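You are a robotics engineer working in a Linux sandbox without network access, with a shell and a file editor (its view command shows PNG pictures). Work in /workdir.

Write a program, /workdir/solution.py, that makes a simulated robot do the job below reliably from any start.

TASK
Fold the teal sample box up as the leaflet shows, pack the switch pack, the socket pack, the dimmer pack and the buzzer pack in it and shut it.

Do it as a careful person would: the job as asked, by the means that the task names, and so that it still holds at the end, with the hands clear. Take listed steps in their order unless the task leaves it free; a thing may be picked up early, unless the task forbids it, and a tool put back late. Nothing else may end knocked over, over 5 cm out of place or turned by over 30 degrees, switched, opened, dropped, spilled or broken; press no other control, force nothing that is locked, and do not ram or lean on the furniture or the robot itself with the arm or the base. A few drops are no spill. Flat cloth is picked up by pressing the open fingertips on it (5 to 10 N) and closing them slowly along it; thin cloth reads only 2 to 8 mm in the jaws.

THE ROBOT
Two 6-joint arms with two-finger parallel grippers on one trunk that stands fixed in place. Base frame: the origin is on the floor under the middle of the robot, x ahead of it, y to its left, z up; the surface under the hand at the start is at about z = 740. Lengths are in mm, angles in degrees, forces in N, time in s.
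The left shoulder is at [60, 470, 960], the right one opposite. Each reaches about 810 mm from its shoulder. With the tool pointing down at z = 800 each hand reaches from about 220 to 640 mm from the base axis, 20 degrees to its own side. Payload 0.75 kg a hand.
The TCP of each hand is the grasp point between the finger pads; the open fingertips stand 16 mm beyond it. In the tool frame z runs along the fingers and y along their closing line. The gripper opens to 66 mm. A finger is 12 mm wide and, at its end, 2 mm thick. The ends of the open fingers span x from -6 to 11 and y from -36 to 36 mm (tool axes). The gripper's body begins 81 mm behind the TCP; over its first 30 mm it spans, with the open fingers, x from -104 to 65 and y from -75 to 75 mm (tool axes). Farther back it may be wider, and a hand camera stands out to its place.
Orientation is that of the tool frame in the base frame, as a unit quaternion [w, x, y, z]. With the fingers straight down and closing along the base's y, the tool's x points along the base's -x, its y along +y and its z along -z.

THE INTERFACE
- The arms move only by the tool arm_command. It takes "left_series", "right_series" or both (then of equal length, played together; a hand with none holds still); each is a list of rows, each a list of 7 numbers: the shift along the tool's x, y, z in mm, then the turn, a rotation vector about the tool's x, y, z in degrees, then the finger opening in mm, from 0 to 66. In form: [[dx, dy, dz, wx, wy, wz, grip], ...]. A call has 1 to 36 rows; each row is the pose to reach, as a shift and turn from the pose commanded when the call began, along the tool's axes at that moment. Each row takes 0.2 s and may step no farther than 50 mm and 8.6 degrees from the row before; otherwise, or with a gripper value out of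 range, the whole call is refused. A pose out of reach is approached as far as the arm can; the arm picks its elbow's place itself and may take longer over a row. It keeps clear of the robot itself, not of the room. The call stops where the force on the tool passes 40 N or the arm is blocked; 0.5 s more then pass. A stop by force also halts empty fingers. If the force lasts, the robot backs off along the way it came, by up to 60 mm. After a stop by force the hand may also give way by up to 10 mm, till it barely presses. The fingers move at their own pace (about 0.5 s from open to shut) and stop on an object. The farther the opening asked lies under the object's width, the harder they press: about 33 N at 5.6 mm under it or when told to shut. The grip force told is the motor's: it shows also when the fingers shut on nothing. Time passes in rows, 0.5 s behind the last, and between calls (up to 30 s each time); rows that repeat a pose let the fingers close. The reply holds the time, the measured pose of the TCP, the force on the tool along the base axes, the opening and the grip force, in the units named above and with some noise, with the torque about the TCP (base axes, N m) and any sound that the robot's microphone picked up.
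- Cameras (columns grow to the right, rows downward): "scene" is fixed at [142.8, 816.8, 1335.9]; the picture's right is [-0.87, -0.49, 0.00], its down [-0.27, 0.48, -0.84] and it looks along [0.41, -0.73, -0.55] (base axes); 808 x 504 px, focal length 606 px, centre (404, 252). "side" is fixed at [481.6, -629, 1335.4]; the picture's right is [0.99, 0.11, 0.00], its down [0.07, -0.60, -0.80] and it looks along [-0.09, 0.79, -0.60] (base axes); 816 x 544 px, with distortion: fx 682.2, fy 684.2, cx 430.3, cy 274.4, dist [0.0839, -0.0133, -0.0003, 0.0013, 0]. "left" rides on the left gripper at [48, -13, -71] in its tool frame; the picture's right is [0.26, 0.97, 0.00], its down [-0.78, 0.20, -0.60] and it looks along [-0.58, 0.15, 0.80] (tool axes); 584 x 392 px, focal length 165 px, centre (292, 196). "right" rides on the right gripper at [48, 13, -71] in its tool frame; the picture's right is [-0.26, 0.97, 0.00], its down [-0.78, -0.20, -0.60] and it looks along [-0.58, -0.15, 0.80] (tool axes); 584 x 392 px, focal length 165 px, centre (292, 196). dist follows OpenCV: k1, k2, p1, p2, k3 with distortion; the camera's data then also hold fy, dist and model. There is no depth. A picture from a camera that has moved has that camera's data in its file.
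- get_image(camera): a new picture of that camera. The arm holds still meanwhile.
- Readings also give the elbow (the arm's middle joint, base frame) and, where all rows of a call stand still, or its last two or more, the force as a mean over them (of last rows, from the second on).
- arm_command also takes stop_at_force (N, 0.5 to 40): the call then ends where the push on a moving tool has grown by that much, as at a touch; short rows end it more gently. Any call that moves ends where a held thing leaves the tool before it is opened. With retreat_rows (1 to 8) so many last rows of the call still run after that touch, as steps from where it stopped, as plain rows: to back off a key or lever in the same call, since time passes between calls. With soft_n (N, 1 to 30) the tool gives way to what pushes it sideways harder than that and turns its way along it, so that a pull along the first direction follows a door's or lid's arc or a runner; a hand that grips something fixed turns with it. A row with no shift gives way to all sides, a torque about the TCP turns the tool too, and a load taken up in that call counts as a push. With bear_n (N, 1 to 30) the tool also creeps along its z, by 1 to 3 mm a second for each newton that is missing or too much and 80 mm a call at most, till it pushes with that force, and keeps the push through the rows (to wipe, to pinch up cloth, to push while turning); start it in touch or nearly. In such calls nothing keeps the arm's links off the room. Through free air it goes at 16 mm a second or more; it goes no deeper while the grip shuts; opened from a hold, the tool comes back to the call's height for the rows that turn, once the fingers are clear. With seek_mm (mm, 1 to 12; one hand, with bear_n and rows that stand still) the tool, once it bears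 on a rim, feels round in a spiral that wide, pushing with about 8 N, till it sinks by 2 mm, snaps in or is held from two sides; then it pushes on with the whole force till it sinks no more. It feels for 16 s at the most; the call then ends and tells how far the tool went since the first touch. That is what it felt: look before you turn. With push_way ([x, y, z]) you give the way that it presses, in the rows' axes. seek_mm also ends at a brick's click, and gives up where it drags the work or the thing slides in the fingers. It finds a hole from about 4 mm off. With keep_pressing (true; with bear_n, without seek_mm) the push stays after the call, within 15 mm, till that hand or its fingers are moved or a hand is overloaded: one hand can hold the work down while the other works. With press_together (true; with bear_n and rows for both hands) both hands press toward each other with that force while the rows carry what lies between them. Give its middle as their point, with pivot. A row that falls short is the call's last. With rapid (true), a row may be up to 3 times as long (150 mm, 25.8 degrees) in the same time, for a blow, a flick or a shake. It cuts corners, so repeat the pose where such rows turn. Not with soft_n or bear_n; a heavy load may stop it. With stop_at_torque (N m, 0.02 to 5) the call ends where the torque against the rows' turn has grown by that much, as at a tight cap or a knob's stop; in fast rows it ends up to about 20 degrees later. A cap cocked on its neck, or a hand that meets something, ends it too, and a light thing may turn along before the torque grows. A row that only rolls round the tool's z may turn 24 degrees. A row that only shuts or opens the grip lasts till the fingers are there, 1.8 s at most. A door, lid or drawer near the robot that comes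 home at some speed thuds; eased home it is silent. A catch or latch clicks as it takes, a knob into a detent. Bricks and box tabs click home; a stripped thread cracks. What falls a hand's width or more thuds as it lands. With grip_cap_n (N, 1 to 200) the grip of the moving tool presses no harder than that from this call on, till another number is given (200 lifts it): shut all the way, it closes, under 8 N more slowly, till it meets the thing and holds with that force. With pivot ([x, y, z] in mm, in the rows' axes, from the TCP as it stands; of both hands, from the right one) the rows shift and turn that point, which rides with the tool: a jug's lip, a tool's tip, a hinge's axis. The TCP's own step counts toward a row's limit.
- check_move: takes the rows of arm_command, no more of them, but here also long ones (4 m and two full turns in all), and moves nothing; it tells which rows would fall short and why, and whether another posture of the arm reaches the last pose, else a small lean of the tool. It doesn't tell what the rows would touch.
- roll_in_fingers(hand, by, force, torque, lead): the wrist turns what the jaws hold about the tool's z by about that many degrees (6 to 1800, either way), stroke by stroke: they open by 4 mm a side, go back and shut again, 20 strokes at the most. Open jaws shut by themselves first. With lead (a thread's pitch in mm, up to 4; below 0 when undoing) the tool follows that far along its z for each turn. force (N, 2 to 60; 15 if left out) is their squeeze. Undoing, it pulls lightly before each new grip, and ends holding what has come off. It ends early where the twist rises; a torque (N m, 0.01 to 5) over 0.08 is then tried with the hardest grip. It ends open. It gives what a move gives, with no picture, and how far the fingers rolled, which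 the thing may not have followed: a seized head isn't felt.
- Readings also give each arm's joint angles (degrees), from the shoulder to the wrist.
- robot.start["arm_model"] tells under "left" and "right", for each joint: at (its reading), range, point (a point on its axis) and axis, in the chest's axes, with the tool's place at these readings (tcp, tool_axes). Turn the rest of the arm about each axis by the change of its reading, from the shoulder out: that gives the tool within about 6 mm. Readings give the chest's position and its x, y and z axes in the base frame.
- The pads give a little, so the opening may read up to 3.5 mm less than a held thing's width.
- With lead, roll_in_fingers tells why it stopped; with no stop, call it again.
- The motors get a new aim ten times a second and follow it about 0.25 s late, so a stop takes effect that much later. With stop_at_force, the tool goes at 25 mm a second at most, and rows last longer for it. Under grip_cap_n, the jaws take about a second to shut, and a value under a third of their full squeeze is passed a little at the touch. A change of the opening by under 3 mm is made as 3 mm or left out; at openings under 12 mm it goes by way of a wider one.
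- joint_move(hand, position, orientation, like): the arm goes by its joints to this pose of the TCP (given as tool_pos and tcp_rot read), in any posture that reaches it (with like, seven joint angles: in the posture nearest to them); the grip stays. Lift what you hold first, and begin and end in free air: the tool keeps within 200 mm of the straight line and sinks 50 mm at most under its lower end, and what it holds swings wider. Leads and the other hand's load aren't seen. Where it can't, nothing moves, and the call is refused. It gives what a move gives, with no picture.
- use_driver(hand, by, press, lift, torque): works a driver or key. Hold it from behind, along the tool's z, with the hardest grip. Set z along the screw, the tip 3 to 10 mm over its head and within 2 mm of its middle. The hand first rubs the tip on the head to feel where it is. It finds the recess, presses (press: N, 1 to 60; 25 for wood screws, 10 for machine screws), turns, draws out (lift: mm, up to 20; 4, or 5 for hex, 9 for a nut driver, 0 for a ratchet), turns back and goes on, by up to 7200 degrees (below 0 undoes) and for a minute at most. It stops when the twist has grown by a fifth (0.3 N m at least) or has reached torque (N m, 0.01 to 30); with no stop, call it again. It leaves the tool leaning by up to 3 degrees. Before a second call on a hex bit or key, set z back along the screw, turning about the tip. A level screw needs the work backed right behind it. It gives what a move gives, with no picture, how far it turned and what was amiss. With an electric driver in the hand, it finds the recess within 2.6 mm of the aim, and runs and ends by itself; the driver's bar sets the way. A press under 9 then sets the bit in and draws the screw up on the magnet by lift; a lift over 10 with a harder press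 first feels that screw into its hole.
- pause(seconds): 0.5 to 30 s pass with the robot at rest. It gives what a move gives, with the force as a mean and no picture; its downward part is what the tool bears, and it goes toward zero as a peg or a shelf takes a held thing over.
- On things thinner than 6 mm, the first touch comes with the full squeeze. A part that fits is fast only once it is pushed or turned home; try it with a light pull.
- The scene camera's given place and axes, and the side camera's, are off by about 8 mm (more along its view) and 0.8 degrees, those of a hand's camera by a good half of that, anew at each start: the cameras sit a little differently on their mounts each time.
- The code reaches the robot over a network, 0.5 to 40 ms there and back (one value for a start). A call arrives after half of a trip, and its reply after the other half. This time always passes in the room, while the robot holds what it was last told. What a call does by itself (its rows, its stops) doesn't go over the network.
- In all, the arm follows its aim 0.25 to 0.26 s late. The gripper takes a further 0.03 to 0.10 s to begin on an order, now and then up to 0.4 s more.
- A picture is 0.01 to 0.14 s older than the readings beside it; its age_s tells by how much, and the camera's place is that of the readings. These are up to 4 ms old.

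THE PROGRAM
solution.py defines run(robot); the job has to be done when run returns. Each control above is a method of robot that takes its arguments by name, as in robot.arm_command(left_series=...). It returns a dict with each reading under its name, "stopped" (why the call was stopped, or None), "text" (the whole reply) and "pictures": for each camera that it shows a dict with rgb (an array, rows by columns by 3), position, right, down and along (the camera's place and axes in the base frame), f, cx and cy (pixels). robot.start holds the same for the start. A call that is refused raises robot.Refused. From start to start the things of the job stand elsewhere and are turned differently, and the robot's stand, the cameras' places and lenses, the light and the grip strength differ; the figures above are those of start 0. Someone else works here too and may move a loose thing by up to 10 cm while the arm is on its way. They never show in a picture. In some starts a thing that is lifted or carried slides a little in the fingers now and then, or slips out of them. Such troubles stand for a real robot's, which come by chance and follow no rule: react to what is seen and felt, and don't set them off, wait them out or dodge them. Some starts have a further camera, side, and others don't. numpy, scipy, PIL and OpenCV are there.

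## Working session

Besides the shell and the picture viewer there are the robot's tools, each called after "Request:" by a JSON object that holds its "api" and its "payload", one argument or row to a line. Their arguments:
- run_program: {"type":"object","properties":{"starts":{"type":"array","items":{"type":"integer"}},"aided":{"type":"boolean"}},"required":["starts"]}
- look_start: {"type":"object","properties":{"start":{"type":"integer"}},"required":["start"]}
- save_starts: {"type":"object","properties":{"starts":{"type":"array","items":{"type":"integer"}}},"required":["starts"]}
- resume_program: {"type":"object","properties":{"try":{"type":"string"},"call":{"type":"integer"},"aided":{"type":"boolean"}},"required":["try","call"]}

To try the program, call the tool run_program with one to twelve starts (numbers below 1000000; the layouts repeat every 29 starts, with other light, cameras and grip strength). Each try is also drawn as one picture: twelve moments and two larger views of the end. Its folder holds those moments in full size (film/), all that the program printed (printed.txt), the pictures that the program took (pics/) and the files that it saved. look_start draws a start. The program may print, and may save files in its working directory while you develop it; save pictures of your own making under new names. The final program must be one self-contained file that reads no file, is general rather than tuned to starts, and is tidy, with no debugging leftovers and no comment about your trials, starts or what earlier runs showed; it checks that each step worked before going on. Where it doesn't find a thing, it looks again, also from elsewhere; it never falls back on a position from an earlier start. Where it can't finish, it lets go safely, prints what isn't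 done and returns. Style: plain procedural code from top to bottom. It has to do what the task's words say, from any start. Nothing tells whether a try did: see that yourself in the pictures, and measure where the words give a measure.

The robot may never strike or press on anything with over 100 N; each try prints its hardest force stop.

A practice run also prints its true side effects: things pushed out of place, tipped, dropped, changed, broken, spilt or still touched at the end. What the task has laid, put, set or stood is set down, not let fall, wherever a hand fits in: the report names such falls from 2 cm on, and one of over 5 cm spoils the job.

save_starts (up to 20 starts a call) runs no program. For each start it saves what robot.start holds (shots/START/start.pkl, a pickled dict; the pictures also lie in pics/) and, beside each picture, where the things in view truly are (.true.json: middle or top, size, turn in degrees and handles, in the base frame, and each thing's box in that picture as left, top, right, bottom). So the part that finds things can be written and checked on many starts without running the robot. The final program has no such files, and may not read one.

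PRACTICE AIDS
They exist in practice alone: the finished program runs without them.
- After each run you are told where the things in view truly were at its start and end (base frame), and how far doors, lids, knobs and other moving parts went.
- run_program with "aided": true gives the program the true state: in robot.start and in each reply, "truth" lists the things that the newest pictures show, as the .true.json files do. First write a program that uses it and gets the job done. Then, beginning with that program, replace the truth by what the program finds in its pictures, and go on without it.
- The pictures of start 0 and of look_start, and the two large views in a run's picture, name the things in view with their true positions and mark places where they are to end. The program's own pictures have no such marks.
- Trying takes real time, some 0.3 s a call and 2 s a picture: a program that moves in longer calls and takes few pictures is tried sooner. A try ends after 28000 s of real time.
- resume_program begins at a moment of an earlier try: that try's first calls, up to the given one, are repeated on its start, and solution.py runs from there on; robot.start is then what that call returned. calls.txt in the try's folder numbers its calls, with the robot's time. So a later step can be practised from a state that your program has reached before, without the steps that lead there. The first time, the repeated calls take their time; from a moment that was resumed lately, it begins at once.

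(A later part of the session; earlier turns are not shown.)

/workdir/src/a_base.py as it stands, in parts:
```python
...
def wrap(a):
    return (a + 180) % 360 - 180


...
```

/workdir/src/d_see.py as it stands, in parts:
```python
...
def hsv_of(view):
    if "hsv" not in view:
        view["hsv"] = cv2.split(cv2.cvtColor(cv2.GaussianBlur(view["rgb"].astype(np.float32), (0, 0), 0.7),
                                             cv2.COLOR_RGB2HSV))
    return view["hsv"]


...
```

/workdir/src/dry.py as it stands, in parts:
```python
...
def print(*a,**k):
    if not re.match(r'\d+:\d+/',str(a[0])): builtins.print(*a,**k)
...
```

View /workdir/runs/067_start1023/film.png

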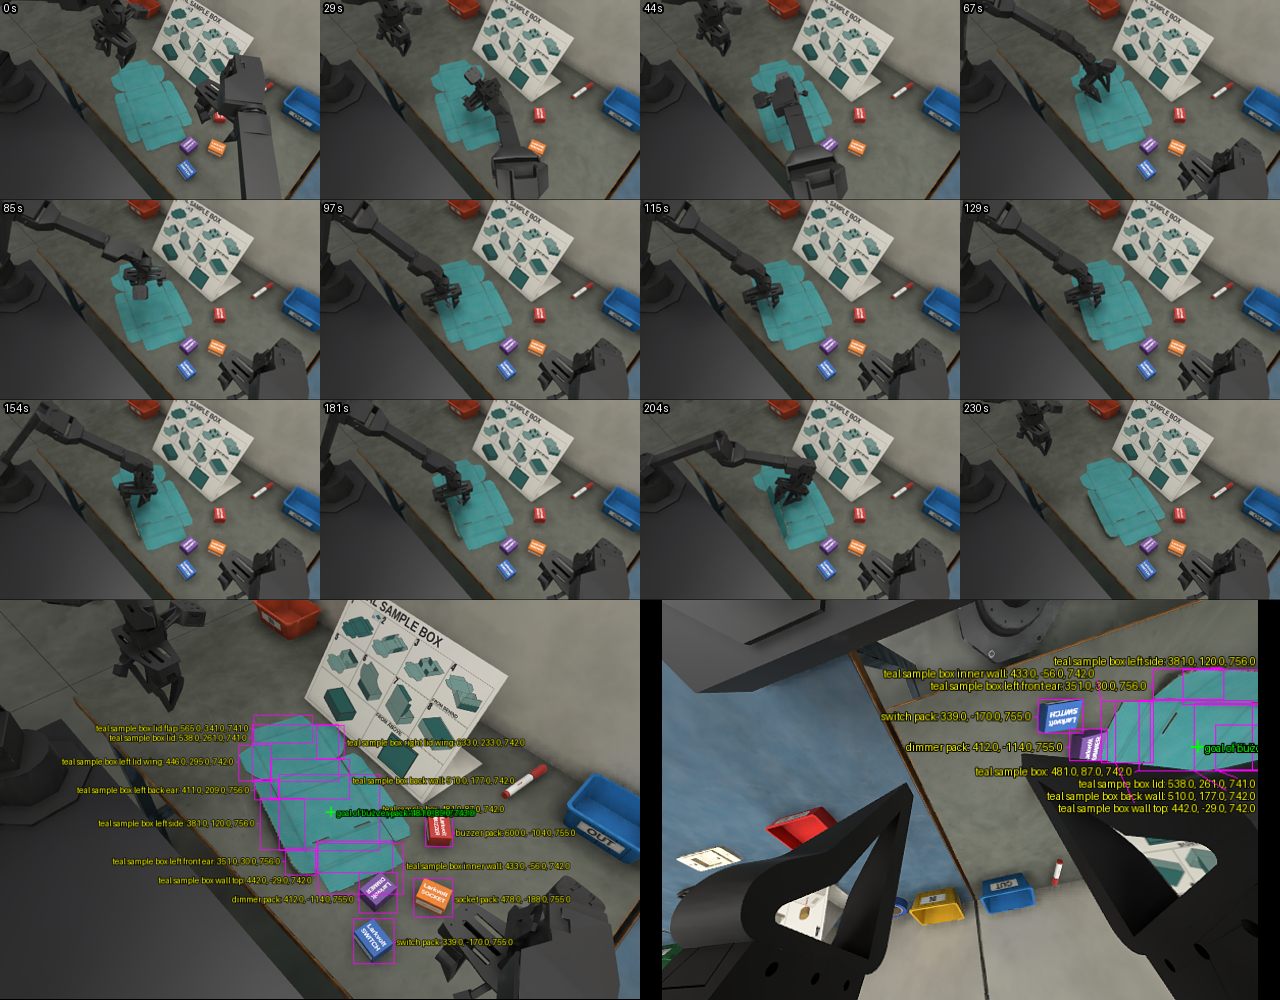

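```bash
cd /workdir/src; cat f_find.py
```

```text
# ---------------------------------------------------------------- going places and looking

# Ways to look at the box: height of the fingertips, lean toward the shoulder and across that, roll about the fingers.
LOOKOUTS = [(125, 0, 0, 0), (85, 35, 20, -70), (75, 35, -25, 30), (85, -10, 20, 70), (75, 12, -25, -30),
            (95, 12, 12, 100)]


def travel(hand, goal, carrying=False):
    """Take a hand through free air to a pose, the other one away if it is in the way. False if a load slips out."""
    for _ in range(8):
        path, margin = free_path(hand, goal)
        if margin < -3 and not at_rest(OTHER[hand]) and not is_holding(OTHER[hand]) and goal is not REST[hand]:
            rest(OTHER[hand])
            path, margin = free_path(hand, goal)
        if margin < -15:
            raise GiveUp(f"the {hand} hand has no free way")
        if go(hand, path, step=46, turn=8, carrying=carrying):
            return True
        if carrying and "left the tool" in (S["reply"]["stopped"] or ""):
            return False
        if not is_stretched(hand):
            back_off(hand)
    raise GiveUp(f"the {hand} hand is blocked")


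def is_stretched(hand):
    """Whether an arm is so straight that its joints' friction alone may read as a force that stops it."""
    return inverse(hand, *wanted(hand)[:2])[1] > 570 and "force" in (S["reply"]["stopped"] or "")


def back_off(hand):
    """Take a hand up a little, and in the same row away from the other arm if that is close."""
    mine, other = (balls_as_read(either, *wanted(either)) for either in (hand, OTHER[hand]))
    gaps = gaps_between(mine, other) - RADII[:, None] - RADII
    i, j = np.unravel_index(gaps.argmin(), gaps.shape)
    away = (mine[i] - other[j]) * [1, 1, 0]
    go(hand, [shifted(wanted(hand), 28 * EZ + 32 * (gaps[i, j] < 10) * away / max(norm(away), 1))], step=46)


def at_rest(hand):
    return norm(wanted(hand)[0] - REST[hand][0]) < 20


def is_holding(hand):
    return S["holding"] is not None and S["holding"][0] == hand


def let_up():
    """The hand that holds the box down comes off it."""
    if S["holding"]:
        hand, S["holding"] = S["holding"][0], None
        pose = wanted(hand)
        go(hand, [shifted(pose, 8 * EZ), shifted(pose, 35 * EZ - 40 * pose[1][:, 2])])


def rest(hand):
    if is_holding(hand):
        let_up()
    if not at_rest(hand):
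        travel(hand, REST[hand])


def lookout(hand, point, style):
    """A pose of this style from which the hand's camera sees a point of the table, as near to it as there is room."""
    height, lean, sway, roll = style
    out = unit((point - SHOULDER[hand]) * [1, 1, 0])
    across = np.cross(EZ, out) * SIDE[hand]
    R = frame(out * np.tan(np.radians(lean + 15 * (hand == "right"))) + across * np.tan(np.radians(sway)) - EZ,
              across * SIDE[hand]) @ rot(2, roll * SIDE[hand])
    for back, up in sorted(grid(range(-100, 201, 25), (0, 40, 80)), key=lambda offset: np.abs(offset).sum()):
        p = point - back * out + (height + up) * EZ - R @ TIP
        q, stretch, _ = inverse(hand, p, R)
        if stretch < 590 and path_room(hand, q[None], 66)[0] > 15:
            return p, R, 66
    return None


def find_box(views):
    """The spot near the last one at which the box, folded as it is, fits these pictures best."""
    evidence = [box_evidence(view, S["angles"], S["box"]) for view in views]
    return best_spot(evidence, S["box"] + grid(*[range(-126, 127, 18)] * 2, range(-36, 37, 9)), 18, 9)[0]


def apart(a, b):
    """How far the box's rim moves between two spots."""
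    return norm(np.subtract(a, b)[:2]) + 2 * abs(wrap(a[2] - b[2]))


def sight_pack(view, name, misfit):
    """The pack as find_pack gives it, if it shows this clearly and is not too far from a hand's camera."""
    found = find_pack(view, name, STANCES) if name in S["stance"] else find_pack(view, name)
    near = found and (view["camera"] not in HANDS or norm(found[1][:2] - view["at"][:2]) < 330)
    return found if near and found[0] < misfit else None


def note_packs(view):
    """Take over the places of those packs on the table that show clearly in a picture and are not where they were."""
    for name in S["packs"].keys() - S["stance"].keys():
        found = sight_pack(view, name, 1.5)
        if found and norm((found[1] - S["packs"][name])[:2]) > 18:
            S["packs"][name] = found[1]


def see_box(hand, unsure=(), guesses=({},), higher=25):
    """Look at the box, from elsewhere if need be. unsure: how far creases may be off; guesses: how they may stand."""
    unsure, known = dict(unsure), S["angles"]
    if known["floor"] > 10 and len(guesses) == 1:
        guesses = [{}, {"floor": 0, "back wall": known["back wall"] - 3}]
    for attempt, style in enumerate(LOOKOUTS):
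        view, fits = look(hand), []
        for searching in (False, True):
            for guess in guesses:
                S["angles"] = {**known, **guess}
                fits.append(track_box(view, find_box([view]) if searching else S["box"], unsure))
            S["angles"] = known
            fit = max(filter(None, fits), key=lambda f: f["count"] * f["share"], default=None)
            if fit and fit["share"] > 0.65:
                break
        if fit:
            S["box"] = fit["spot"]
            if all(fit["spread"][(9 + NAMES.index(name),) * 2] < 3 ** 2 for name in unsure) or attempt > 1:
                S["angles"] = {name: a * (name in unsure or abs(a) > 3) for name, a in fit["angles"].items()}
                note_packs(view)
                return
        elif attempt:
            S["box"] = find_box([look(camera) for camera in S["cameras"]])
        elif not is_holding(hand):
            go(hand, [shifted(wanted(hand), max(TABLE + 125 + higher - tip_of(wanted(hand))[2], 1) * EZ)])
        pose = lookout(hand, placed([0, 30, 0], S["box"]), (style[0] + higher, *style[1:]))
        if pose:
            travel(hand, pose)
    raise GiveUp("the box cannot be made out")


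def look_down(place, height):
    """A view of a place on the table, by the hand that can come nearest to it."""
    poses = [(hand, lookout(hand, np.r_[place, TABLE], (height, 0, 0, 0))) for hand in HANDS]
    hand, pose = min(poses, key=lambda x: norm(tip_of(x[1])[:2] - place) + 10 * at_rest(x[0]) if x[1] else 999)
    if pose:
        travel(hand, pose)
    return look(hand)


def look_for_pack(name, hand=None):
    """Find a pack, first from where this hand is. Whether that one look did it."""
    last = [S["packs"].pop(name)[:2]] if name in S["packs"] else []
    for attempt, station in enumerate([hand] * bool(hand) + S["cameras"] + last + [
            S["box"][:2], (400, -130), (520, -200), (400, 150), (400, 330), (560, 100)]):
        view = look(station) if isinstance(station, str) else look_down(station, 170)
        found = sight_pack(view, name, 3 if station is hand else 2.5)
        if found is None:
            continue
        S["packs"][name] = found[1]
        if name in S["stance"]:
            if view["at"][2] > TABLE + 240 or norm(found[1][:2] - view["at"][:2]) > 90:
                attempt, found = 1, sight_pack(look_down(found[1][:2], 105), name, 3) or found
            S["packs"][name], S["stance"][name] = found[1:]
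        return attempt == 0
    if name in S["stance"]:
        raise GiveUp(f"the {name} cannot be found")
    S["stance"][name] = STANCES[0]
    look_for_pack(name)
    return False


def glance_at_box(hand):
    """Bring the box's spot up to date from where a hand is. Whether the box could be made out."""
    view = look(hand)
    fit = track_box(view, S["box"], {}) or track_box(view, find_box([view]), {})
    if fit:
        S["box"] = fit["spot"]
    return fit is not None


def fit_blank(view, spots):
    """Where a camera stands, going by the flat blank at one of these spots; or None."""
    fits = []
    for turn, spot in itertools.product([np.zeros(3), *grid(*[(-3, 3)] * 3)], spots):
        turned = {**view, "axes": exp_rot(turn) @ view["axes"]}
        fit = fit_box(turned, spot, FLAT, doubts(0, 10, 3), (30, 24, 16, 10, 5, 3, 3))
        if fit and fit["count"] > 60 and fit["share"] > 0.55:
            fits.append(fit)
            if fit["share"] > 0.85:
                break
    return max(fits, key=lambda f: f["count"] * f["share"], default=None)


def find_blank(views):
    """The flat blank's spot. Where a part of it is hidden it fits several ways round; its edges tell the right one."""
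    evidence, found = [box_evidence(view, FLAT, S["box"]) for view in views], []
    for yaw in range(-150, 180, 60):
        spots = grid(range(200, 600, 22), range(-150, 440, 22), range(yaw, yaw + 60, 12))
        spot, score = best_spot(evidence, spots, 22, 12)
        found.append((score, spot))
    found = [spot for _, spot in sorted(found, key=lambda f: -f[0])[:4]]
    fits = [filter(None, (fit_blank(view, [spot]) for view in views)) for spot in found]
    return found[np.argmax([sum(fit["count"] * fit["share"] ** 2 for fit in some) for some in fits])]


def survey(views, spot):
    """Place the cameras of the first pictures by the blank, then find the packs, the leaflet and the table's edge."""
    fits = [fit_blank(view, [spot]) for view in views]
    views = [fit["view"] if fit else view for fit, view in zip(fits, views)]
    S["fixed"] = {view["camera"]: (view["axes"], view["at"]) for view in views if view["camera"] not in HANDS}
    for name in PACK_COLOURS:
        found = [(f[0] + norm(placed([0, 0, 0], f[1]) - view["at"]) / view["f"][0] + (fit is None), f[1])
                 for view, fit in zip(views, fits) for f in [find_pack(view, name)] if f]
        if found:
            S["packs"][name] = min(found, key=lambda f: f[0])[1]
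    views = [view for view, fit in zip(views, fits) if fit] or views
    S["leaflet"], S["edge"] = find_leaflet(views), find_table_edge(views)
    along = unplaced([[*thing[:2], TABLE] for thing in [spot, *S["packs"].values()]], S["edge"])[:, 1]
    S["table's span"] = along.min() - 45, along.max() + 200


def arm_errors(sightings, moved_at):
    """Fit the joints' offsets, the hand cameras' mounts and the blank's spot before and from a sighting on."""
    def misses(x):
        rows = [x[:24] / np.tile([.7, .7, .7, 2.5, 2.5, 2.5, .45, .45, .45, .4, .3, .5], 2), (x - start)[24:] / 60]
        for k, (hand, q, fit, weights) in enumerate(sightings):
            own, spot = x[:24].reshape(2, 12)[HANDS.index(hand)], x[27:] if k >= moved_at else x[24:27]
            p, R = forward(hand, q + own[:6])
            at = placed(unplaced(p + R @ (S[hand]["mount"] + own[9:]), spot), fit["spot"])
            axes = rot(2, fit["spot"][2] - spot[2]) @ R @ exp_rot(own[6:9]) @ S[hand]["view"]
            rows.append(weights @ np.r_[at - fit["view"]["at"], log_rot(axes @ fit["view"]["axes"].T)])
        return np.concatenate(rows)

    start = np.r_[np.zeros(24), sightings[0][2]["spot"], sightings[-1][2]["spot"]]
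    rough = least_squares(misses, start, max_nfev=4).x
    return least_squares(misses, rough, loss="soft_l1", f_scale=2, max_nfev=8)


def calibrate(first_views):
    """Look at the flat blank in many postures, to learn where the hands truly are. Gives the blank's first spot."""
    sightings = []
    for hand, style in [(hand, None) for hand in HANDS] + list(itertools.product(HANDS[::-1], LOOKOUTS)):
        if style:
            rest(OTHER[hand])
            pose = lookout(hand, placed([0, 30, 0], S["box"]), style)
            if pose is None:
                continue
            travel(hand, pose)
        view = look(hand) if style else first_views[hand]
        fit = fit_blank(view, [S["box"], find_box([view])])
        if style and not fit and not sightings:
            S["box"] = find_blank([view] + [look(camera) for camera in S["cameras"]])
        if fit:
            spread = fit["spread"][3:9, 3:9] * 0.25 + np.diag([.25, .25, .25, .05, .05, .05]) ** 2
            sightings.append((hand, S[hand]["read"], fit, np.linalg.cholesky(np.linalg.inv(spread)).T))
            S["box"] = fit["spot"]
    if {seen[0] for seen in sightings} != set(HANDS):
        raise GiveUp("the flat box cannot be made out")
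    errors = arm_errors(sightings, 0)
    first, splits = errors.x[27:], range(1, len(sightings)) if np.abs(errors.fun).max() > 6 else []
    for split in (arm_errors(sightings, k) for k in splits):
        if split.cost + 15 < errors.cost and apart(split.x[24:27], split.x[27:]) > 8:
            errors, first = split, split.x[24:27]
    for hand, own in zip(HANDS, errors.x[:24].reshape(2, 12)):
        S[hand].update(offset=own[:6], view=exp_rot(own[6:9]) @ S[hand]["view"], mount=S[hand]["mount"] + own[9:])
    S["box"] = errors.x[27:]
    return first


def look_round():
    """Find all things, and learn the arms' errors."""
    start = S["robot"].start
    S.update(reply=start, clicks=0, fixed={}, angles=dict(FLAT), packs={}, stance={}, packed={}, rooms={},
             holding=None, plan=None, locked=(), shunned=set(), box=np.array([400.0, 150, 0]),
             cameras=[camera for camera in start["pictures"] if camera not in HANDS])
    for hand in HANDS:
        mount, view = camera_mount(hand, start["pictures"][hand])
        S[hand] = dict(offset=np.zeros(6), mount=mount, view=view, opening=66, cargo=np.zeros((0, 3)))
        rest_at(hand, joint_reading(start, hand))
        S[hand]["told"] = told_mount(hand, start["pictures"][hand])
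    views = {camera: view_of(camera, picture) for camera, picture in start["pictures"].items()}
    S["box"] = find_blank(list(views.values()))
    survey(list(views.values()), S["box"])
    survey(list(views.values()), calibrate(views))
    for name in PACK_COLOURS:
        if name not in S["packs"]:
            look_for_pack(name)
```

```bash
cd /workdir; ls runs/067_start1018/pics/*.png | tail -12 | xargs -n1 basename | tr '\n' ' '; echo; ls runs/067_start1022/pics/*.png | tail -32 | xargs -n1 basename | tr '\n' ' '; cat > /tmp/mont.py <<'E'
import sys,cv2,numpy as np,glob
d=sys.argv[1];fs=sorted(glob.glob(f'/workdir/runs/{d}/pics/*.png'),key=lambda f:int(f.split('/')[-1].split('_')[0]))
sel=sys.argv[2];cols=int(sys.argv[3]);W=int(sys.argv[4]) if len(sys.argv)>4 else 420
fs=eval(f'fs[{sel}]') if ':' in sel else [f for f in fs if int(f.split('/')[-1].split('_')[0]) in map(int,sel.split(','))]
ims=[]
for f in fs:
    im=cv2.imread(f);im=cv2.resize(im,(W,W*2//3),interpolation=cv2.INTER_AREA);cv2.putText(im,f.split('/')[-1][:-4],(4,14),0,.5,(0,255,255),1);ims.append(im)
while len(ims)%cols: ims.append(ims[0]*0)
cv2.imwrite('/workdir/tmp/a.png',np.vstack([np.hstack(ims[i:i+cols]) for i in range(0,len(ims),cols)]))
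E
python3 /tmp/mont.py 067_start1018 -12: 3; cp tmp/a.png tmp/b.png; python3 /tmp/mont.py 067_start1022 -16: 4 380
```

```text
562_left.png 563_scene.png 564_side.png 567_left.png 568_scene.png 569_side.png 571_left.png 572_scene.png 573_side.png 575_left.png 576_scene.png 577_side.png 
632_left.png 644_left.png 646_left.png 662_left.png 664_left.png 677_left.png 680_left.png 686_left.png 688_left.png 699_right.png 708_right.png 717_right.png 720_right.png 737_left.png 742_left.png 743_scene.png 744_side.png 746_left.png 748_left.png 750_right.png 752_right.png 754_left.png 756_left.png 758_left.png 759_scene.png 760_side.png 762_left.png 764_right.png 766_right.png 768_left.png 770_left.png 772_left.png 
```

View /workdir/tmp/b.png

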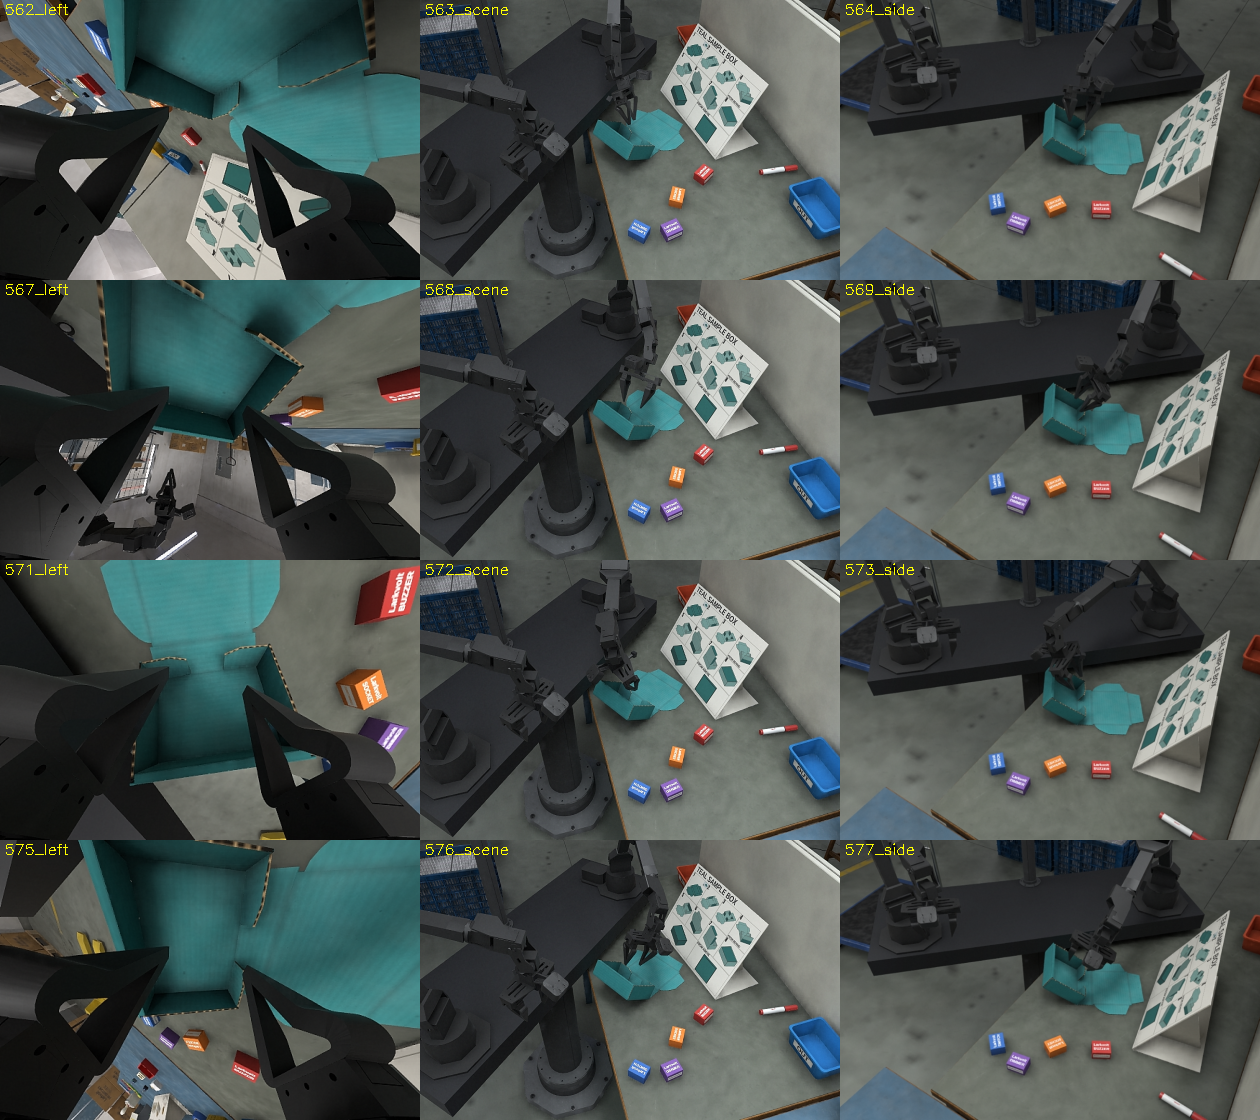

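View /workdir/tmp/a.png

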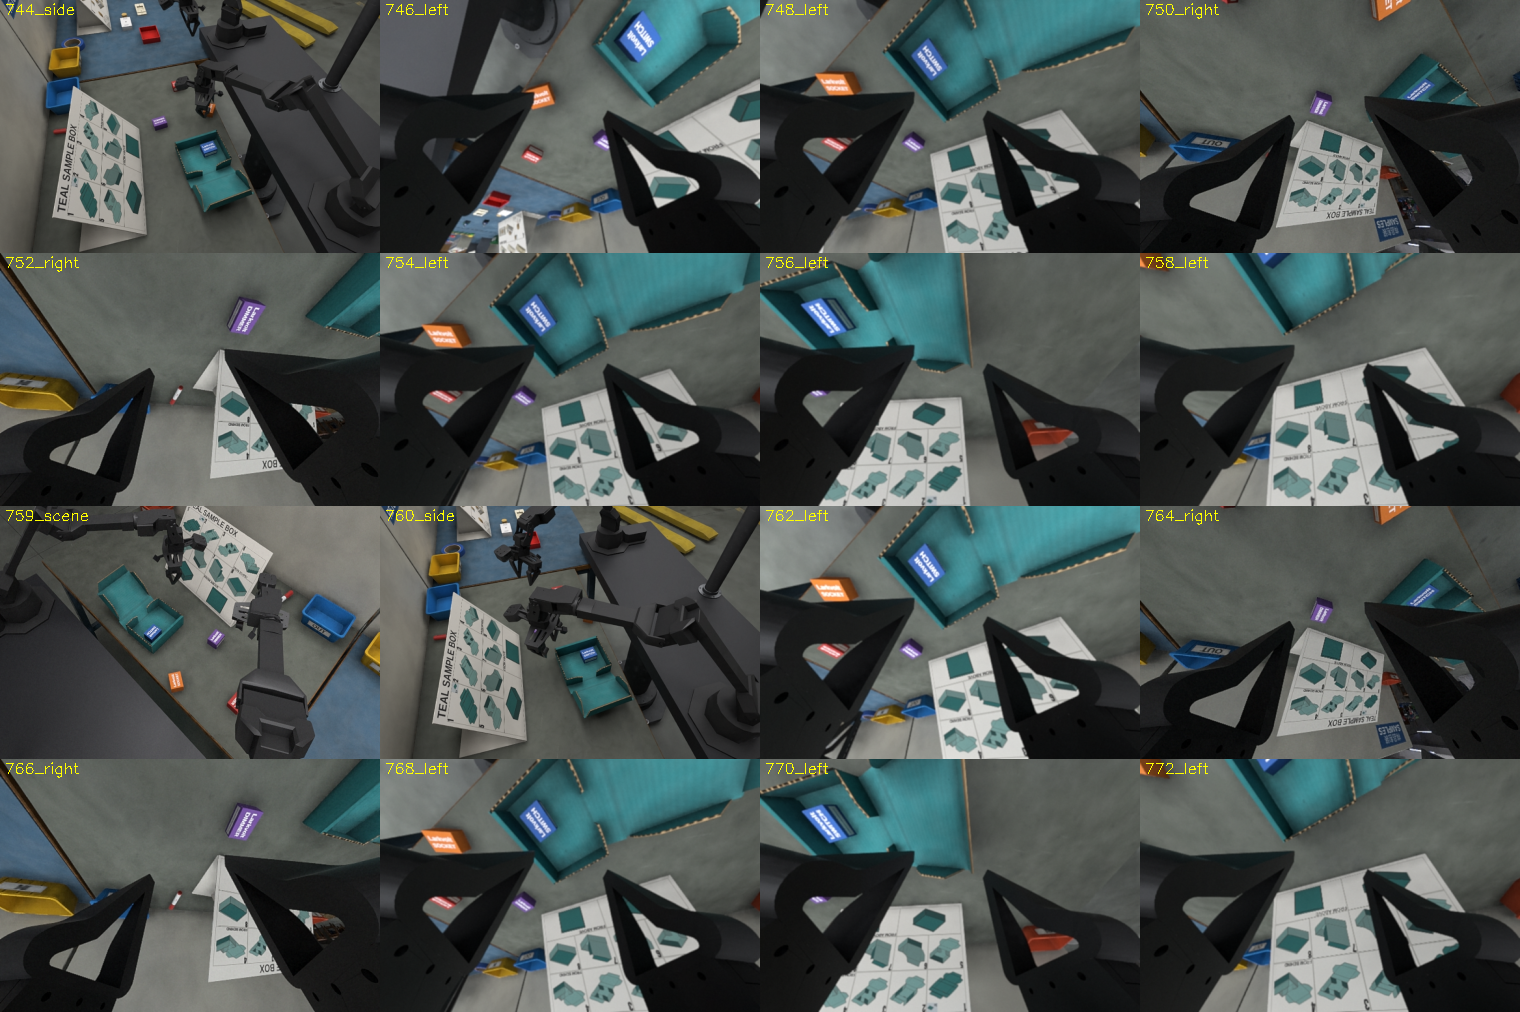

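```bash
cd /workdir/src; sed -n '/^def pack_mask\|^def find_pack/,/^def find_leaflet/p' d_see.py | head -120; grep -n "^def " d_see.py; cat rv.py; cat /workdir/runs/067_start1022/pics/759_scene.json | head -c 900
```

```text
def find_pack(view, name, stances=((PACK, 0),)):
    """(misfit in mm, spot, stance) of the patch that looks most like this pack, or None."""
    hue, saturation, value = hsv_of(view)
    own, spread, least = PACK_COLOURS[name]
    mask = (np.abs(wrap(hue - own)) < spread) & (saturation > least) & (saturation * value > 14)
    mask = cv2.morphologyEx(mask.astype(np.uint8), cv2.MORPH_CLOSE, np.ones((3, 3), np.uint8))
    ways = np.c_[cos(np.arange(0, 360, 10)), sin(np.arange(0, 360, 10))]
    hidden, found = 0.75 * (len(stances) > 1), []  # how readily walls and neighbours are taken to hide its foot
    contours = cv2.findContours(mask, cv2.RETR_EXTERNAL, cv2.CHAIN_APPROX_NONE)[0]
    for contour, stance in itertools.product(contours, stances):
        outline, (size, floor) = contour[:, 0].astype(float), stance
        middle = on_plane(view, (outline.min(0) + outline.max(0))[None] / 2, TABLE + floor + size[2] / 2)[0]
        scale = (middle - view["at"]) @ view["axes"][:, 2] / view["f"][0]
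        if not (100 < middle[0] < 800 and abs(middle[1]) < 600 and 35 < np.ptp(outline, axis=0).max() * scale < 150):
            continue
        corners, reach = grid((-.5, .5), (-.5, .5), (0, 1)) * size + floor * EZ, (outline @ ways.T).max(0) + 0.2
        clear = sample(view["clear"], outline[(outline @ ways.T).argmax(0)] + 2 * ways) > 0
        if clear.sum() < 22:
            continue

        def misses(spot):
            excess = (project(view, placed(corners, spot)) @ ways.T - reach)[:, clear]
            return excess.max(0) - hidden * (excess.max(0).clip(0) - excess[1::2].max(0).clip(0))

        fit = min((least_squares(misses, [*middle[:2], yaw], loss="soft_l1", max_nfev=12) for yaw in (10, 70, 130)),
                  key=lambda f: f.cost)
        misfit = np.sqrt(np.mean(fit.fun ** 2)) * scale + (36 - clear.sum()) / 20
        found.append((misfit + 0.3 * (stance is not stances[0]), fit.x, stance))
    return min((f for f in found if f[0] < 3), key=lambda f: f[0], default=None)


def find_leaflet(views):
9:def camera_of(hand, q=None):
16:def project(view, points):
29:def sample(picture, pixels, order=0):
34:def view_of(camera, picture):
69:def told_mount(hand, picture):
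75:def look(camera):
85:def search(evidence, spots):
96:def best_spot(evidence, spots, shift, turn):
108:def covered(moves, eye, points, own, nearer):
119:def box_edges(view, spot, angles):
139:def find_edges(view, points, away, along, reach):
157:def fit_box(view, spot, angles, doubt, reaches, without=()):
195:def scan_crease(view, spot, angles, name, doubt):
209:def box_evidence(view, angles, spot):
217:def doubts(spot, shift, turn, creases=()):
221:def track_box(view, spot, unsure):
238:def hsv_of(view):
245:def on_plane(view, pixels, z):
250:def find_pack(view, name, stances=((PACK, 0),)):
281:def find_leaflet(views):
300:def find_table_edge(views):
328:def fit_line(picture, a, b, reach):
344:def fingertip_corners(light, guess, outline):
366:def camera_mount(hand, picture):
# rv.py run [n...] : re-run the tracking on logged pictures; draws to tmp/a.png when calls are given
import sys,glob,pickle,time
exec(''.join(open(f).read() for f in sorted(glob.glob('/workdir/src/[a-e]_*.py'))))
np.set_printoptions(precision=1,suppress=True,linewidth=170)
exec([l for l in open('/workdir/src/z_dev.py') if l.startswith('SHORT')][0])
S['locked']=()
def unpack(o):
    v=dict(o['view']);v['rgb']=cv2.imdecode(v['rgb'],-1);v['clear']=cv2.imdecode(v['clear'],-1)
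    src=open('/workdir/src/d_see.py').read();a=src.index('    red, green, blue = cv2.split');b=src.index('    view["clear"] = cv2.erode')
    exec('if 1:\n'+src[a:b],globals(),dict(view=v,picture=v));return v
def draw(view,spot,angles):
    im=np.ascontiguousarray((255*(view['rgb']/255.)**.75).astype(np.uint8));im[view['clear']==0]//=2
    P,f,a,l=box_edges(view,spot,angles);t=rot(2,spot[2]);px,n,o,fo=find_edges(view,placed(bent(folded(angles),P,f),spot),a@t.T,l@t.T,3)
    for p,k,oo in zip(px,fo,o): cv2.circle(im,p.round().astype(int).tolist(),1,(255,255,0) if k and abs(oo)<1.2 else (255,0,0),-1)
    return im
if __name__=='__main__':
  O=pickle.load(open(glob.glob('/workdir/runs/'+sys.argv[1]+'*/obs.pkl')[0],'rb'));want=list(map(int,sys.argv[2:]));done=set();ims=[]
  for o in O:
    if o['n'] in done or (want and o['n'] not in want): continue
    done.add(o['n']);v=unpack(o);S['angles']=o['angles'];t=time.time();f=track_box(v,o['spot'],o['unsure']);A=o['true']
    print(o['n'],f and f"{f['spot']} n{f['count']} s{f['share']:.2f} "+' '.join(f"{SHORT[n]}={f['angles'][n]:.0f}/{A.get(n,-1):.0f}" for n in SHORT if n in o['unsure'] or abs(f['angles'][n]-A.get(n,f['angles'][n]))>4),f and [SHORT[n] for n in f['lost']],f'{time.time()-t:.1f}s')
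    if want: im=draw(f['view'],f['spot'],f['angles']) if f else draw(v,o['spot'],o['angles']);cv2.putText(im,str(o['n']),(4,16),0,.5,(255,255,0),1);ims.append(im[:330])
  if ims:
    if len(ims)%2 and len(ims)>1: ims.append(ims[0]*0)
    cv2.imwrite('/workdir/tmp/a.png',(np.vstack([np.hstack(ims[i:i+2]) for i in range(0,len(ims),2)]))[...,::-1])
{"position": [46.2, -374.6, 1584.6], "right": [0.6962, -0.7179, 0.0], "down": [-0.5932, -0.5753, -0.5632], "along": [0.4043, 0.3921, -0.8263], "f": 553.7, "cx": 404.0, "cy": 252.0, "age_s": 0.041}
```

```bash
cd /workdir/src; sed -n '1,248p' d_see.py
```

```text
# ---------------------------------------------------------------- seeing

HAND_VIEW = Rotation.from_matrix(np.array([[.2563, .9666, 0], [-.7759, .2057, -.5964], [-.5765, .1528, .8027]]).T)
FINGER_SHAPE = np.array([(x, y, 17) for x in (-2, 10) for y in (-1, 3)] + [
    (x, y, z) for x, z in ((-27, -57), (26, -46), (26, -58)) for y in (6, 29)])
LEAFLET = (420, 295, 26)  # width and length of its face, and how far it leans back


def camera_of(hand, q=None):
    """The axes and the place of a hand's camera at the joint angles last read."""
    arm = S[hand]
    p, R = forward(hand, (arm["read"] if q is None else q) + arm["offset"])
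    return R @ arm["view"], p + R @ arm["mount"]


def project(view, points):
    """Pixel coordinates of points; far outside the picture for those behind the camera."""
    ray = (points - view["at"]) @ view["axes"]
    depth = np.maximum(ray[..., 2], 1e-3)
    x, y = ray[..., 0] / depth, ray[..., 1] / depth
    if view["dist"] is not None:
        k1, k2, p1, p2, k3 = view["dist"]
        r = np.minimum(x * x + y * y, 1)
        x, y = x * k + 2 * p1 * x * y + p2 * (r + 2 * x * x), y * k + p1 * (r + 2 * y * y) + 2 * p2 * x * y
    return np.clip(np.stack([x, y], -1) * view["f"] + view["centre"], -9999, 9999)


def sample(picture, pixels, order=0):
    """The picture's values at pixels, zero outside."""
    return map_coordinates(picture, [pixels[..., 1], pixels[..., 0]], order=order, output=np.float32)


def view_of(camera, picture):
    """A picture with its camera's pose, its teal parts and the parts that no hand hides."""
    view = dict(camera=camera, rgb=picture["rgb"], dist=picture.get("dist"), at=np.array(picture["position"], float),
                f=np.array([picture["f"], picture.get("fy", picture["f"])]),
                centre=np.array([picture["cx"], picture["cy"]]) - 0.5,
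                axes=frame(picture["along"], np.array(picture["down"], float)))
    clear = np.ones(picture["rgb"].shape[:2], np.uint8)
    if camera in HANDS:
        view["axes"], view["at"] = camera_of(camera)
    elif camera in S["fixed"]:
        view["axes"], view["at"] = S["fixed"][camera]
    for hand in HANDS:
        p, R, opening = measured(hand)
        if hand == camera:
            for side in (1, -1):
                corners = project(view, p + (FINGER_SHAPE + opening / 2 * EY) * [1, side, 1] @ R.T)
                cv2.fillConvexPoly(clear, hull(corners).astype(np.int32), 0)
            if len(S[hand]["cargo"]):
                cv2.fillConvexPoly(clear, hull(project(view, p + S[hand]["cargo"] @ R.T)).astype(np.int32), 0)
            clear[320:] = 0
        else:
            balls = arm_balls(hand, p, R, opening)
            for ball, radius in zip(balls, RADII):
                depth = (ball - view["at"]) @ view["axes"][:, 2]
                if depth > 40:
                    size = view["f"][0] * radius / depth
                    cv2.circle(clear, project(view, ball).astype(int).tolist(), int(size), 0, -1)
    red, green, blue = cv2.split(cv2.GaussianBlur(picture["rgb"].astype(np.float32), (0, 0), 0.7))
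    view["chroma"] = (green + blue) / 2 - red - 1.5 * np.maximum(np.abs(blue - 1.03 * green) - 0.12 * green - 3, 0)
    view["teal"] = view["chroma"] / ((green + blue) / 2 + 8)
    view["light"] = cv2.max(cv2.max(red, green), blue)
    view["clear"] = cv2.erode(clear, np.ones((5, 5), np.uint8), borderValue=0)
    return view


def told_mount(hand, picture):
    """Where the robot takes a hand's camera to sit, in the tool frame."""
    p, R = forward(hand, S[hand]["read"])
    return (picture["position"] - p) @ R, R.T @ frame(picture["along"], np.array(picture["down"], float))


def look(camera):
    """A new view. A hand may have crept since its last reading, which its camera's told pose shows."""
    picture = S["robot"].get_image(camera=camera)["pictures"][camera]
    if camera in HANDS:
        place, axes = S[camera]["told"]
        R = frame(picture["along"], np.array(picture["down"], float)) @ axes.T
        S[camera]["read"] = joints_at(camera, S[camera]["read"], picture["position"] - R @ place, R, 0.3)
    return view_of(camera, picture)


def search(evidence, spots):
    """How well each spot fits: evidence lists (view, votes for each pixel, points on the thing, points beside it)."""
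    score = np.zeros(len(spots))
    for view, votes, inside, outside in evidence:
        points = np.r_[inside, outside]
        weights = np.r_[np.full(len(inside), 1 / len(inside)), np.full(len(outside), -1 / len(outside))]
        for k in range(0, len(spots), 1000):
            score[k:k + 1000] += sample(votes, project(view, placed_at_each(points, spots[k:k + 1000]))) @ weights
    return score / len(evidence)


def best_spot(evidence, spots, shift, turn):
    """The best fitting of these spots, which lie so far apart, refined; and its score."""
    found = []
    for spot in spots[np.argsort(-search(evidence, spots))[:3]]:
        for scale in (0.5, 0.2, 0.08):
            near = spot + grid(*[range(-2, 3)] * 3) * [shift, shift, turn] * scale
            score = search(evidence, near)
            spot = near[score.argmax()]
        found.append((spot, score.max()))
    return max(found, key=lambda f: f[1])


def covered(moves, eye, points, own, nearer):
    """Whether the ray from the eye to each point meets another panel than its own (if nearer: before the point)."""
    hit = np.zeros(len(points), bool)
    for i, (R, t) in enumerate(zip(*moves)):
        start, ray = (eye - t) @ R, (points - eye) @ R
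        part = (CARD / 2 - start[2]) / (ray[:, 2] + 1e-9)
        inside = beyond(PANELS[NAMES[i]][3], start + part[:, None] * ray) < 1
        hit |= inside & (own != i) & (part > 0) & ((part < 1 - 2 / norm(ray)) | (not nearer))
    return hit


def box_edges(view, spot, angles):
    """The edge samples that this camera should see: panels, points, directions along the edge and away from teal."""
    moves, eye = folded(angles), unplaced(view["at"], spot)
    point, normal = bent(moves, RIM_PANEL, RIM_POINT), moves[0][RIM_PANEL, :, 2]
    out, to_eye = np.einsum("nij,nj->ni", moves[0][RIM_PANEL], RIM_OUT), unit(eye - point)
    facing = (to_eye * normal).sum(1)
    normal = normal * np.sign(facing)[:, None]
    point = point + CARD / 2 * normal
    cut_shows = RIM_CUT & ((to_eye * out).sum(1) > 0.3)
    seen = cut_shows | (np.abs(facing) > 0.15) & ~covered(moves, eye, point + 5 * out, RIM_PANEL, False)
    seen &= ~covered(moves, eye, point - out, RIM_PANEL, True)
    base = placed(point, spot)
    seen &= sample(view["clear"], project(view, base)) > 0
    rise = (CHEST[1] - base[:, 2]) / np.maximum(view["at"][2] - base[:, 2], 1)
    seen &= (rise > 1) | (base[:, 0] + rise * (view["at"][0] - base[:, 0]) > CHEST[0])
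    away = np.where(cut_shows[:, None], -normal, out)
    return RIM_PANEL[seen], (RIM_POINT + np.sign(facing)[:, None] * CARD / 2 * EZ)[seen], away[seen], np.cross(
        normal, out)[seen]


def find_edges(view, points, away, along, reach):
    """Where teal ends within reach pixels of each point: its pixel, the normal there, the offset, and whether found."""
    pixel = project(view, points)
    normal = unit((project(view, points + along) - pixel)[:, ::-1] * [1, -1] + 1e-9)
    normal *= np.sign(((project(view, points + away) - pixel) * normal).sum(1))[:, None]
    steps = np.arange(-reach - 4, reach + 4.1, 0.5)
    line = pixel[:, None] + normal[:, None] * steps[:, None]
    chroma, teal, clear = sample(view["chroma"], line, 1), sample(view["teal"], line, 1), sample(view["clear"], line)
    before, after = teal[:, 2:-14], np.min([teal[:, k:k - 16] for k in (10, 12, 14)], 0)
    fall = (chroma[:, 6:-10] - chroma[:, 10:-6]) / (np.abs(chroma[:, 2:-14]) + 10)
    peak = (fall >= np.roll(fall, 1, 1)) & (fall >= np.roll(fall, -1, 1)) & (fall > 0.18)
    peak &= (before > 0.27) & (after < 0.5 * before) & (clear[:, 2:-14] * clear[:, 14:-2] > 0)
    peak[:, [0, -1]] = False
    k = np.where(peak, np.abs(steps[8:-8]), 999).argmin(1).clip(1, peak.shape[1] - 2)
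    a, b, c = (fall[np.arange(len(k)), k + d] for d in (-1, 0, 1))
    return pixel, normal, steps[8:-8][k] + (0.25 * (c - a) / (2 * b - a - c + 1e-6)).clip(-.5, .5), peak.any(1)


def fit_box(view, spot, angles, doubt, reaches, without=()):
    """Fit the card's edges. doubt: how far the spot (3), the camera (3 + 3) and each crease may be off."""
    view, x = dict(view), np.zeros(len(doubt))
    axes, at, start = view["axes"], view["at"], np.array([angles[name] for name in NAMES])
    skipped = CARRIED[[NAMES.index(name) for name in without]].any(0)
    spot0, prior = np.array(spot, float), np.diag(1 / (np.array(doubt) + 1e-4) ** 2)
    for reach in reaches:
        panels, flat, away, along = (part[keep] for edges in [box_edges(view, spot, angles)]
                                     for keep in [~skipped[edges[0]]] for part in edges)
        turn = rot(2, spot[2])
        pixel, normal, offset, found = find_edges(view, placed(bent(folded(angles), panels, flat), spot),
                                                  away @ turn.T, along @ turn.T, reach)
        if found.sum() < 15:
            return None
        target, normal = (pixel + normal * offset[:, None])[found], normal[found]
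        for _ in range(3):
            moves = folded(angles)
            points = placed(bent(moves, panels[found], flat[found]), spot)
            pixel = project(view, points)
            miss = ((pixel - target) * normal).sum(1)
            slope = np.stack([((project(view, points + 0.1 * d) - pixel) * normal).sum(1) * 10 for d in np.eye(3)], 1)
            pivots = placed(bent(moves, np.arange(len(NAMES)), np.array([PANELS[n][1] for n in NAMES])), spot)
            hinges = np.einsum("nij,nj->ni", moves[0], np.cross([PANELS[n][2] for n in NAMES], EZ)) @ turn.T
            swing = np.radians(np.einsum("nki,ki->nk", np.cross(points[:, None] - pivots, slope[:, None]), hinges))
            J = np.c_[slope[:, :2], np.radians(np.cross(points - placed([0, 0, 0], spot), slope)[:, 2]), -slope,
                      -np.radians(np.cross(points - view["at"], slope)), swing * CARRIED[:, panels[found]].T]
            noise = max(reach / 6, 0.5)
            weights = 1 / (noise ** 2 + miss ** 2) / 2
            information = J.T @ (J * weights[:, None]) + prior
            x -= np.linalg.solve(information, J.T @ (weights * miss) + prior @ x)
            spot, angles = spot0 + x[:3], dict(zip(NAMES, start + x[9:]))
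            view["at"], view["axes"] = at + x[3:6], exp_rot(x[6:9]) @ axes
    good = np.bincount(panels[found][np.abs(miss) < 1.2], minlength=len(NAMES))
    return dict(view=view, spot=spot, angles=angles, spread=np.linalg.inv(information), count=good.sum(),
                share=good.sum() / len(panels), lost=[
                    name for i, name in enumerate(NAMES) if i and good[i] < 0.2 * (panels == i).sum() - 1.5])


def scan_crease(view, spot, angles, name, doubt):
    """The angle of one crease at which most of its panel's edges are found, if not by far then near the one given."""
    def support(angle):
        trial = {**angles, name: angle}
        panels, flat, away, along = box_edges(view, spot, trial)
        own, turn = CARRIED[NAMES.index(name), panels], rot(2, spot[2])
        _, _, offset, found = find_edges(view, placed(bent(folded(trial), panels[own], flat[own]), spot),
                                         away[own] @ turn.T, along[own] @ turn.T, 4)
        surprise = min(((angle - angles[name]) / doubt) ** 2, 7 if angles[name] or doubt > 3 else 25)
        return (found / (1 + (offset / 2) ** 2)).sum() - 0.2 * own.sum() - surprise
    least = -40 if name.endswith("ear") else 0
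    return max(np.r_[angles[name] + np.arange(-15, 16, 2.5), least:121:4].clip(least, 150), key=support)


def box_evidence(view, angles, spot):
    moves = folded(angles)
    beside = bent(moves, RIM_PANEL, RIM_POINT + 10 * RIM_OUT)
    beside = beside[~covered(moves, unplaced(view["at"], spot), beside, -1, False)]
    votes = np.where(view["teal"] > 0.3, 1, -(view["light"] > 55).astype(np.float32)) * view["clear"]
    return view, votes, bent(moves, FACE_PANEL, FACE_POINT)[::3], beside[::3]


def doubts(spot, shift, turn, creases=()):
    return np.r_[spot, spot, spot / 2, [shift] * 3, [turn] * 3, [dict(creases).get(name, 0) for name in NAMES]]


def track_box(view, spot, unsure):
    """The box's spot and creases from one picture, or None; unsure tells by how much some creases may be off."""
    shift, turn = (0.5, 0.2) if view["camera"] in HANDS else (2, 0.2)
    creases = {name: 3 if abs(angle) > 4 else 0.7 for name, angle in S["angles"].items() if name not in S["locked"]}
    angles = dict(S["angles"])
    fit = fit_box(view, spot, angles, doubts(8, shift, turn, creases), (16, 9, 5), unsure) or fit_box(
        view, spot, angles, doubts(8, shift, turn, {**creases, **unsure}), (16, 9, 5))
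    if fit is None:
        return None
    for name in NAMES:
        if name in unsure or (name in fit["lost"] and name in creases):
            angles[name] = scan_crease(fit["view"], fit["spot"], angles, name, unsure.get(name, 3))
    fit = fit_box(view, fit["spot"], angles, doubts(8, shift, turn, {**creases, **unsure}), (6, 4, 3))
    sure = fit and fit["count"] >= 30 and fit["share"] > 0.5 and np.diag(fit["spread"])[:3].max() < 4 ** 2
    return fit if sure else None


def hsv_of(view):
    if "hsv" not in view:
        view["hsv"] = cv2.split(cv2.cvtColor(cv2.GaussianBlur(view["rgb"].astype(np.float32), (0, 0), 0.7),
                                             cv2.COLOR_RGB2HSV))
    return view["hsv"]


def on_plane(view, pixels, z):
    ray = np.c_[(pixels - view["centre"]) / view["f"], np.ones(len(pixels))] @ view["axes"].T
    return view["at"] + ray * ((z - view["at"][2]) / np.minimum(ray[:, 2:], -1e-3))
```

```bash
cd /workdir/src; cat > /tmp/t1.py <<'E'
import sys,glob,json
exec(''.join(open(f).read() for f in sorted(glob.glob('/workdir/src/[a-f]_*.py'))))
np.set_printoptions(precision=2,suppress=True,linewidth=170)
d='/workdir/runs/067_start1022/pics/'
for n in ('000_scene','759_scene','746_left','748_left','762_left','750_right'):
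    rgb=cv2.imread(d+n+'.png')[...,::-1].copy()
    hue,s,v=hsv_of(dict(rgb=rgb))
    m=(np.abs(wrap(hue-30))<30)&(s>.4)&(s*v>40)
    k,lab,st,c=cv2.connectedComponentsWithStats(m.astype(np.uint8))
    for i in np.argsort(-st[1:,4])[:3]+1:
        print(n,st[i],'hue',np.percentile(wrap(hue[lab==i]),[5,25,50,75,95]),'sat',np.median(s[lab==i]),'v',np.median(v[lab==i]))
E
python3 /tmp/t1.py
```

```text
000_scene [ 769  250   39   88 1786] hue [40.47 41.81 42.94 43.65 44.46] sat 0.81071234 v 139.59117
000_scene [ 299    0   71   34 1357] hue [10.21 10.94 11.53 12.24 13.16] sat 0.7812043 v 94.089005
000_scene [483 368  44  47 850] hue [0.43 0.9  1.25 1.83 3.98] sat 0.6270673 v 161.2316
759_scene [ 769  250   39   88 1793] hue [40.55 41.8  43.08 43.68 44.49] sat 0.8087653 v 142.82956
759_scene [357 329  34  43 920] hue [21.01 22.46 23.35 23.99 24.55] sat 0.66427326 v 213.39403
759_scene [483 371  24  44 457] hue [0.58 1.01 1.41 2.11 4.07] sat 0.6225182 v 146.3262
746_left [221 128  48  42 918] hue [19.49 22.   23.09 23.71 24.15] sat 0.67935777 v 206.95692
746_left [276 315  49  30 844] hue [40.15 42.69 43.82 45.3  46.48] sat 0.7846449 v 132.46817
746_left [163 304  31  14 255] hue [0.14 0.46 0.79 1.03 1.32] sat 0.8216215 v 143.48132
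748_left [  85  111   71   38 1666] hue [20.97 22.9  24.26 24.76 25.51] sat 0.70236564 v 192.70995
748_left [173 308  53  29 839] hue [39.85 42.11 43.65 45.01 46.23] sat 0.80376893 v 123.03736
748_left [ 95 213  41  22 259] hue [0.15 0.64 1.26 2.22 3.78] sat 0.5605307 v 158.14346
762_left [  77  110   74   39 1731] hue [22.13 23.9  24.65 25.56 27.08] sat 0.6896563 v 202.22682
762_left [170 310  53  29 865] hue [39.72 42.03 43.49 44.65 46.17] sat 0.78491485 v 141.583
762_left [ 89 212  41  24 256] hue [0.17 0.68 1.28 2.51 4.15] sat 0.56147206 v 172.41922
750_right [361   0  56  33 916] hue [21.57 23.54 24.42 24.75 25.13] sat 0.71370476 v 201.47505
750_right [369 258  30  20 366] hue [ 9.97 10.54 11.08 11.75 12.54] sat 0.74956524 v 97.41139
750_right [  0 219  10  24 129] hue [43.37 44.35 44.84 45.36 46.13] sat 0.80866677 v 57.697994
```

```bash
cd /workdir; python3 /tmp/mont.py 067_start1018 -24:-12 4 380; cp tmp/a.png tmp/b.png; python3 /tmp/mont.py 067_start1023 -10: 4 380; sed -n '470,512p' runs/067_start1018/calls.txt | awk '{printf "%s:%s:%s ",$1,$2,substr($4,1,3)}'
```

```text
470:782.7:arm 471:782.7:get 472:782.8:get 473:785.1:arm 474:785.1:get 475:792.0:arm 476:792.0:get 477:792.8:arm 478:793.9:arm 479:794.6:arm 480:796.1:arm 481:799.8:arm 482:801.9:arm 483:802.0:get 484:808.5:arm 485:811.1:arm 486:815.6:arm 487:815.6:get 488:816.4:arm 489:817.5:arm 490:818.2:arm 491:818.9:arm 492:819.6:arm 493:821.1:arm 494:826.7:arm 495:830.2:arm 496:832.5:arm 497:832.5:get 498:836.7:arm 499:836.7:get 500:837.7:arm 501:838.8:arm 502:839.5:arm 503:841.0:arm 504:843.7:arm 505:845.9:arm 506:845.9:get 507:846.2:get 508:849.6:arm 509:849.6:get 510:851.5:get 511:851.5:get 512:855.9:arm 
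```

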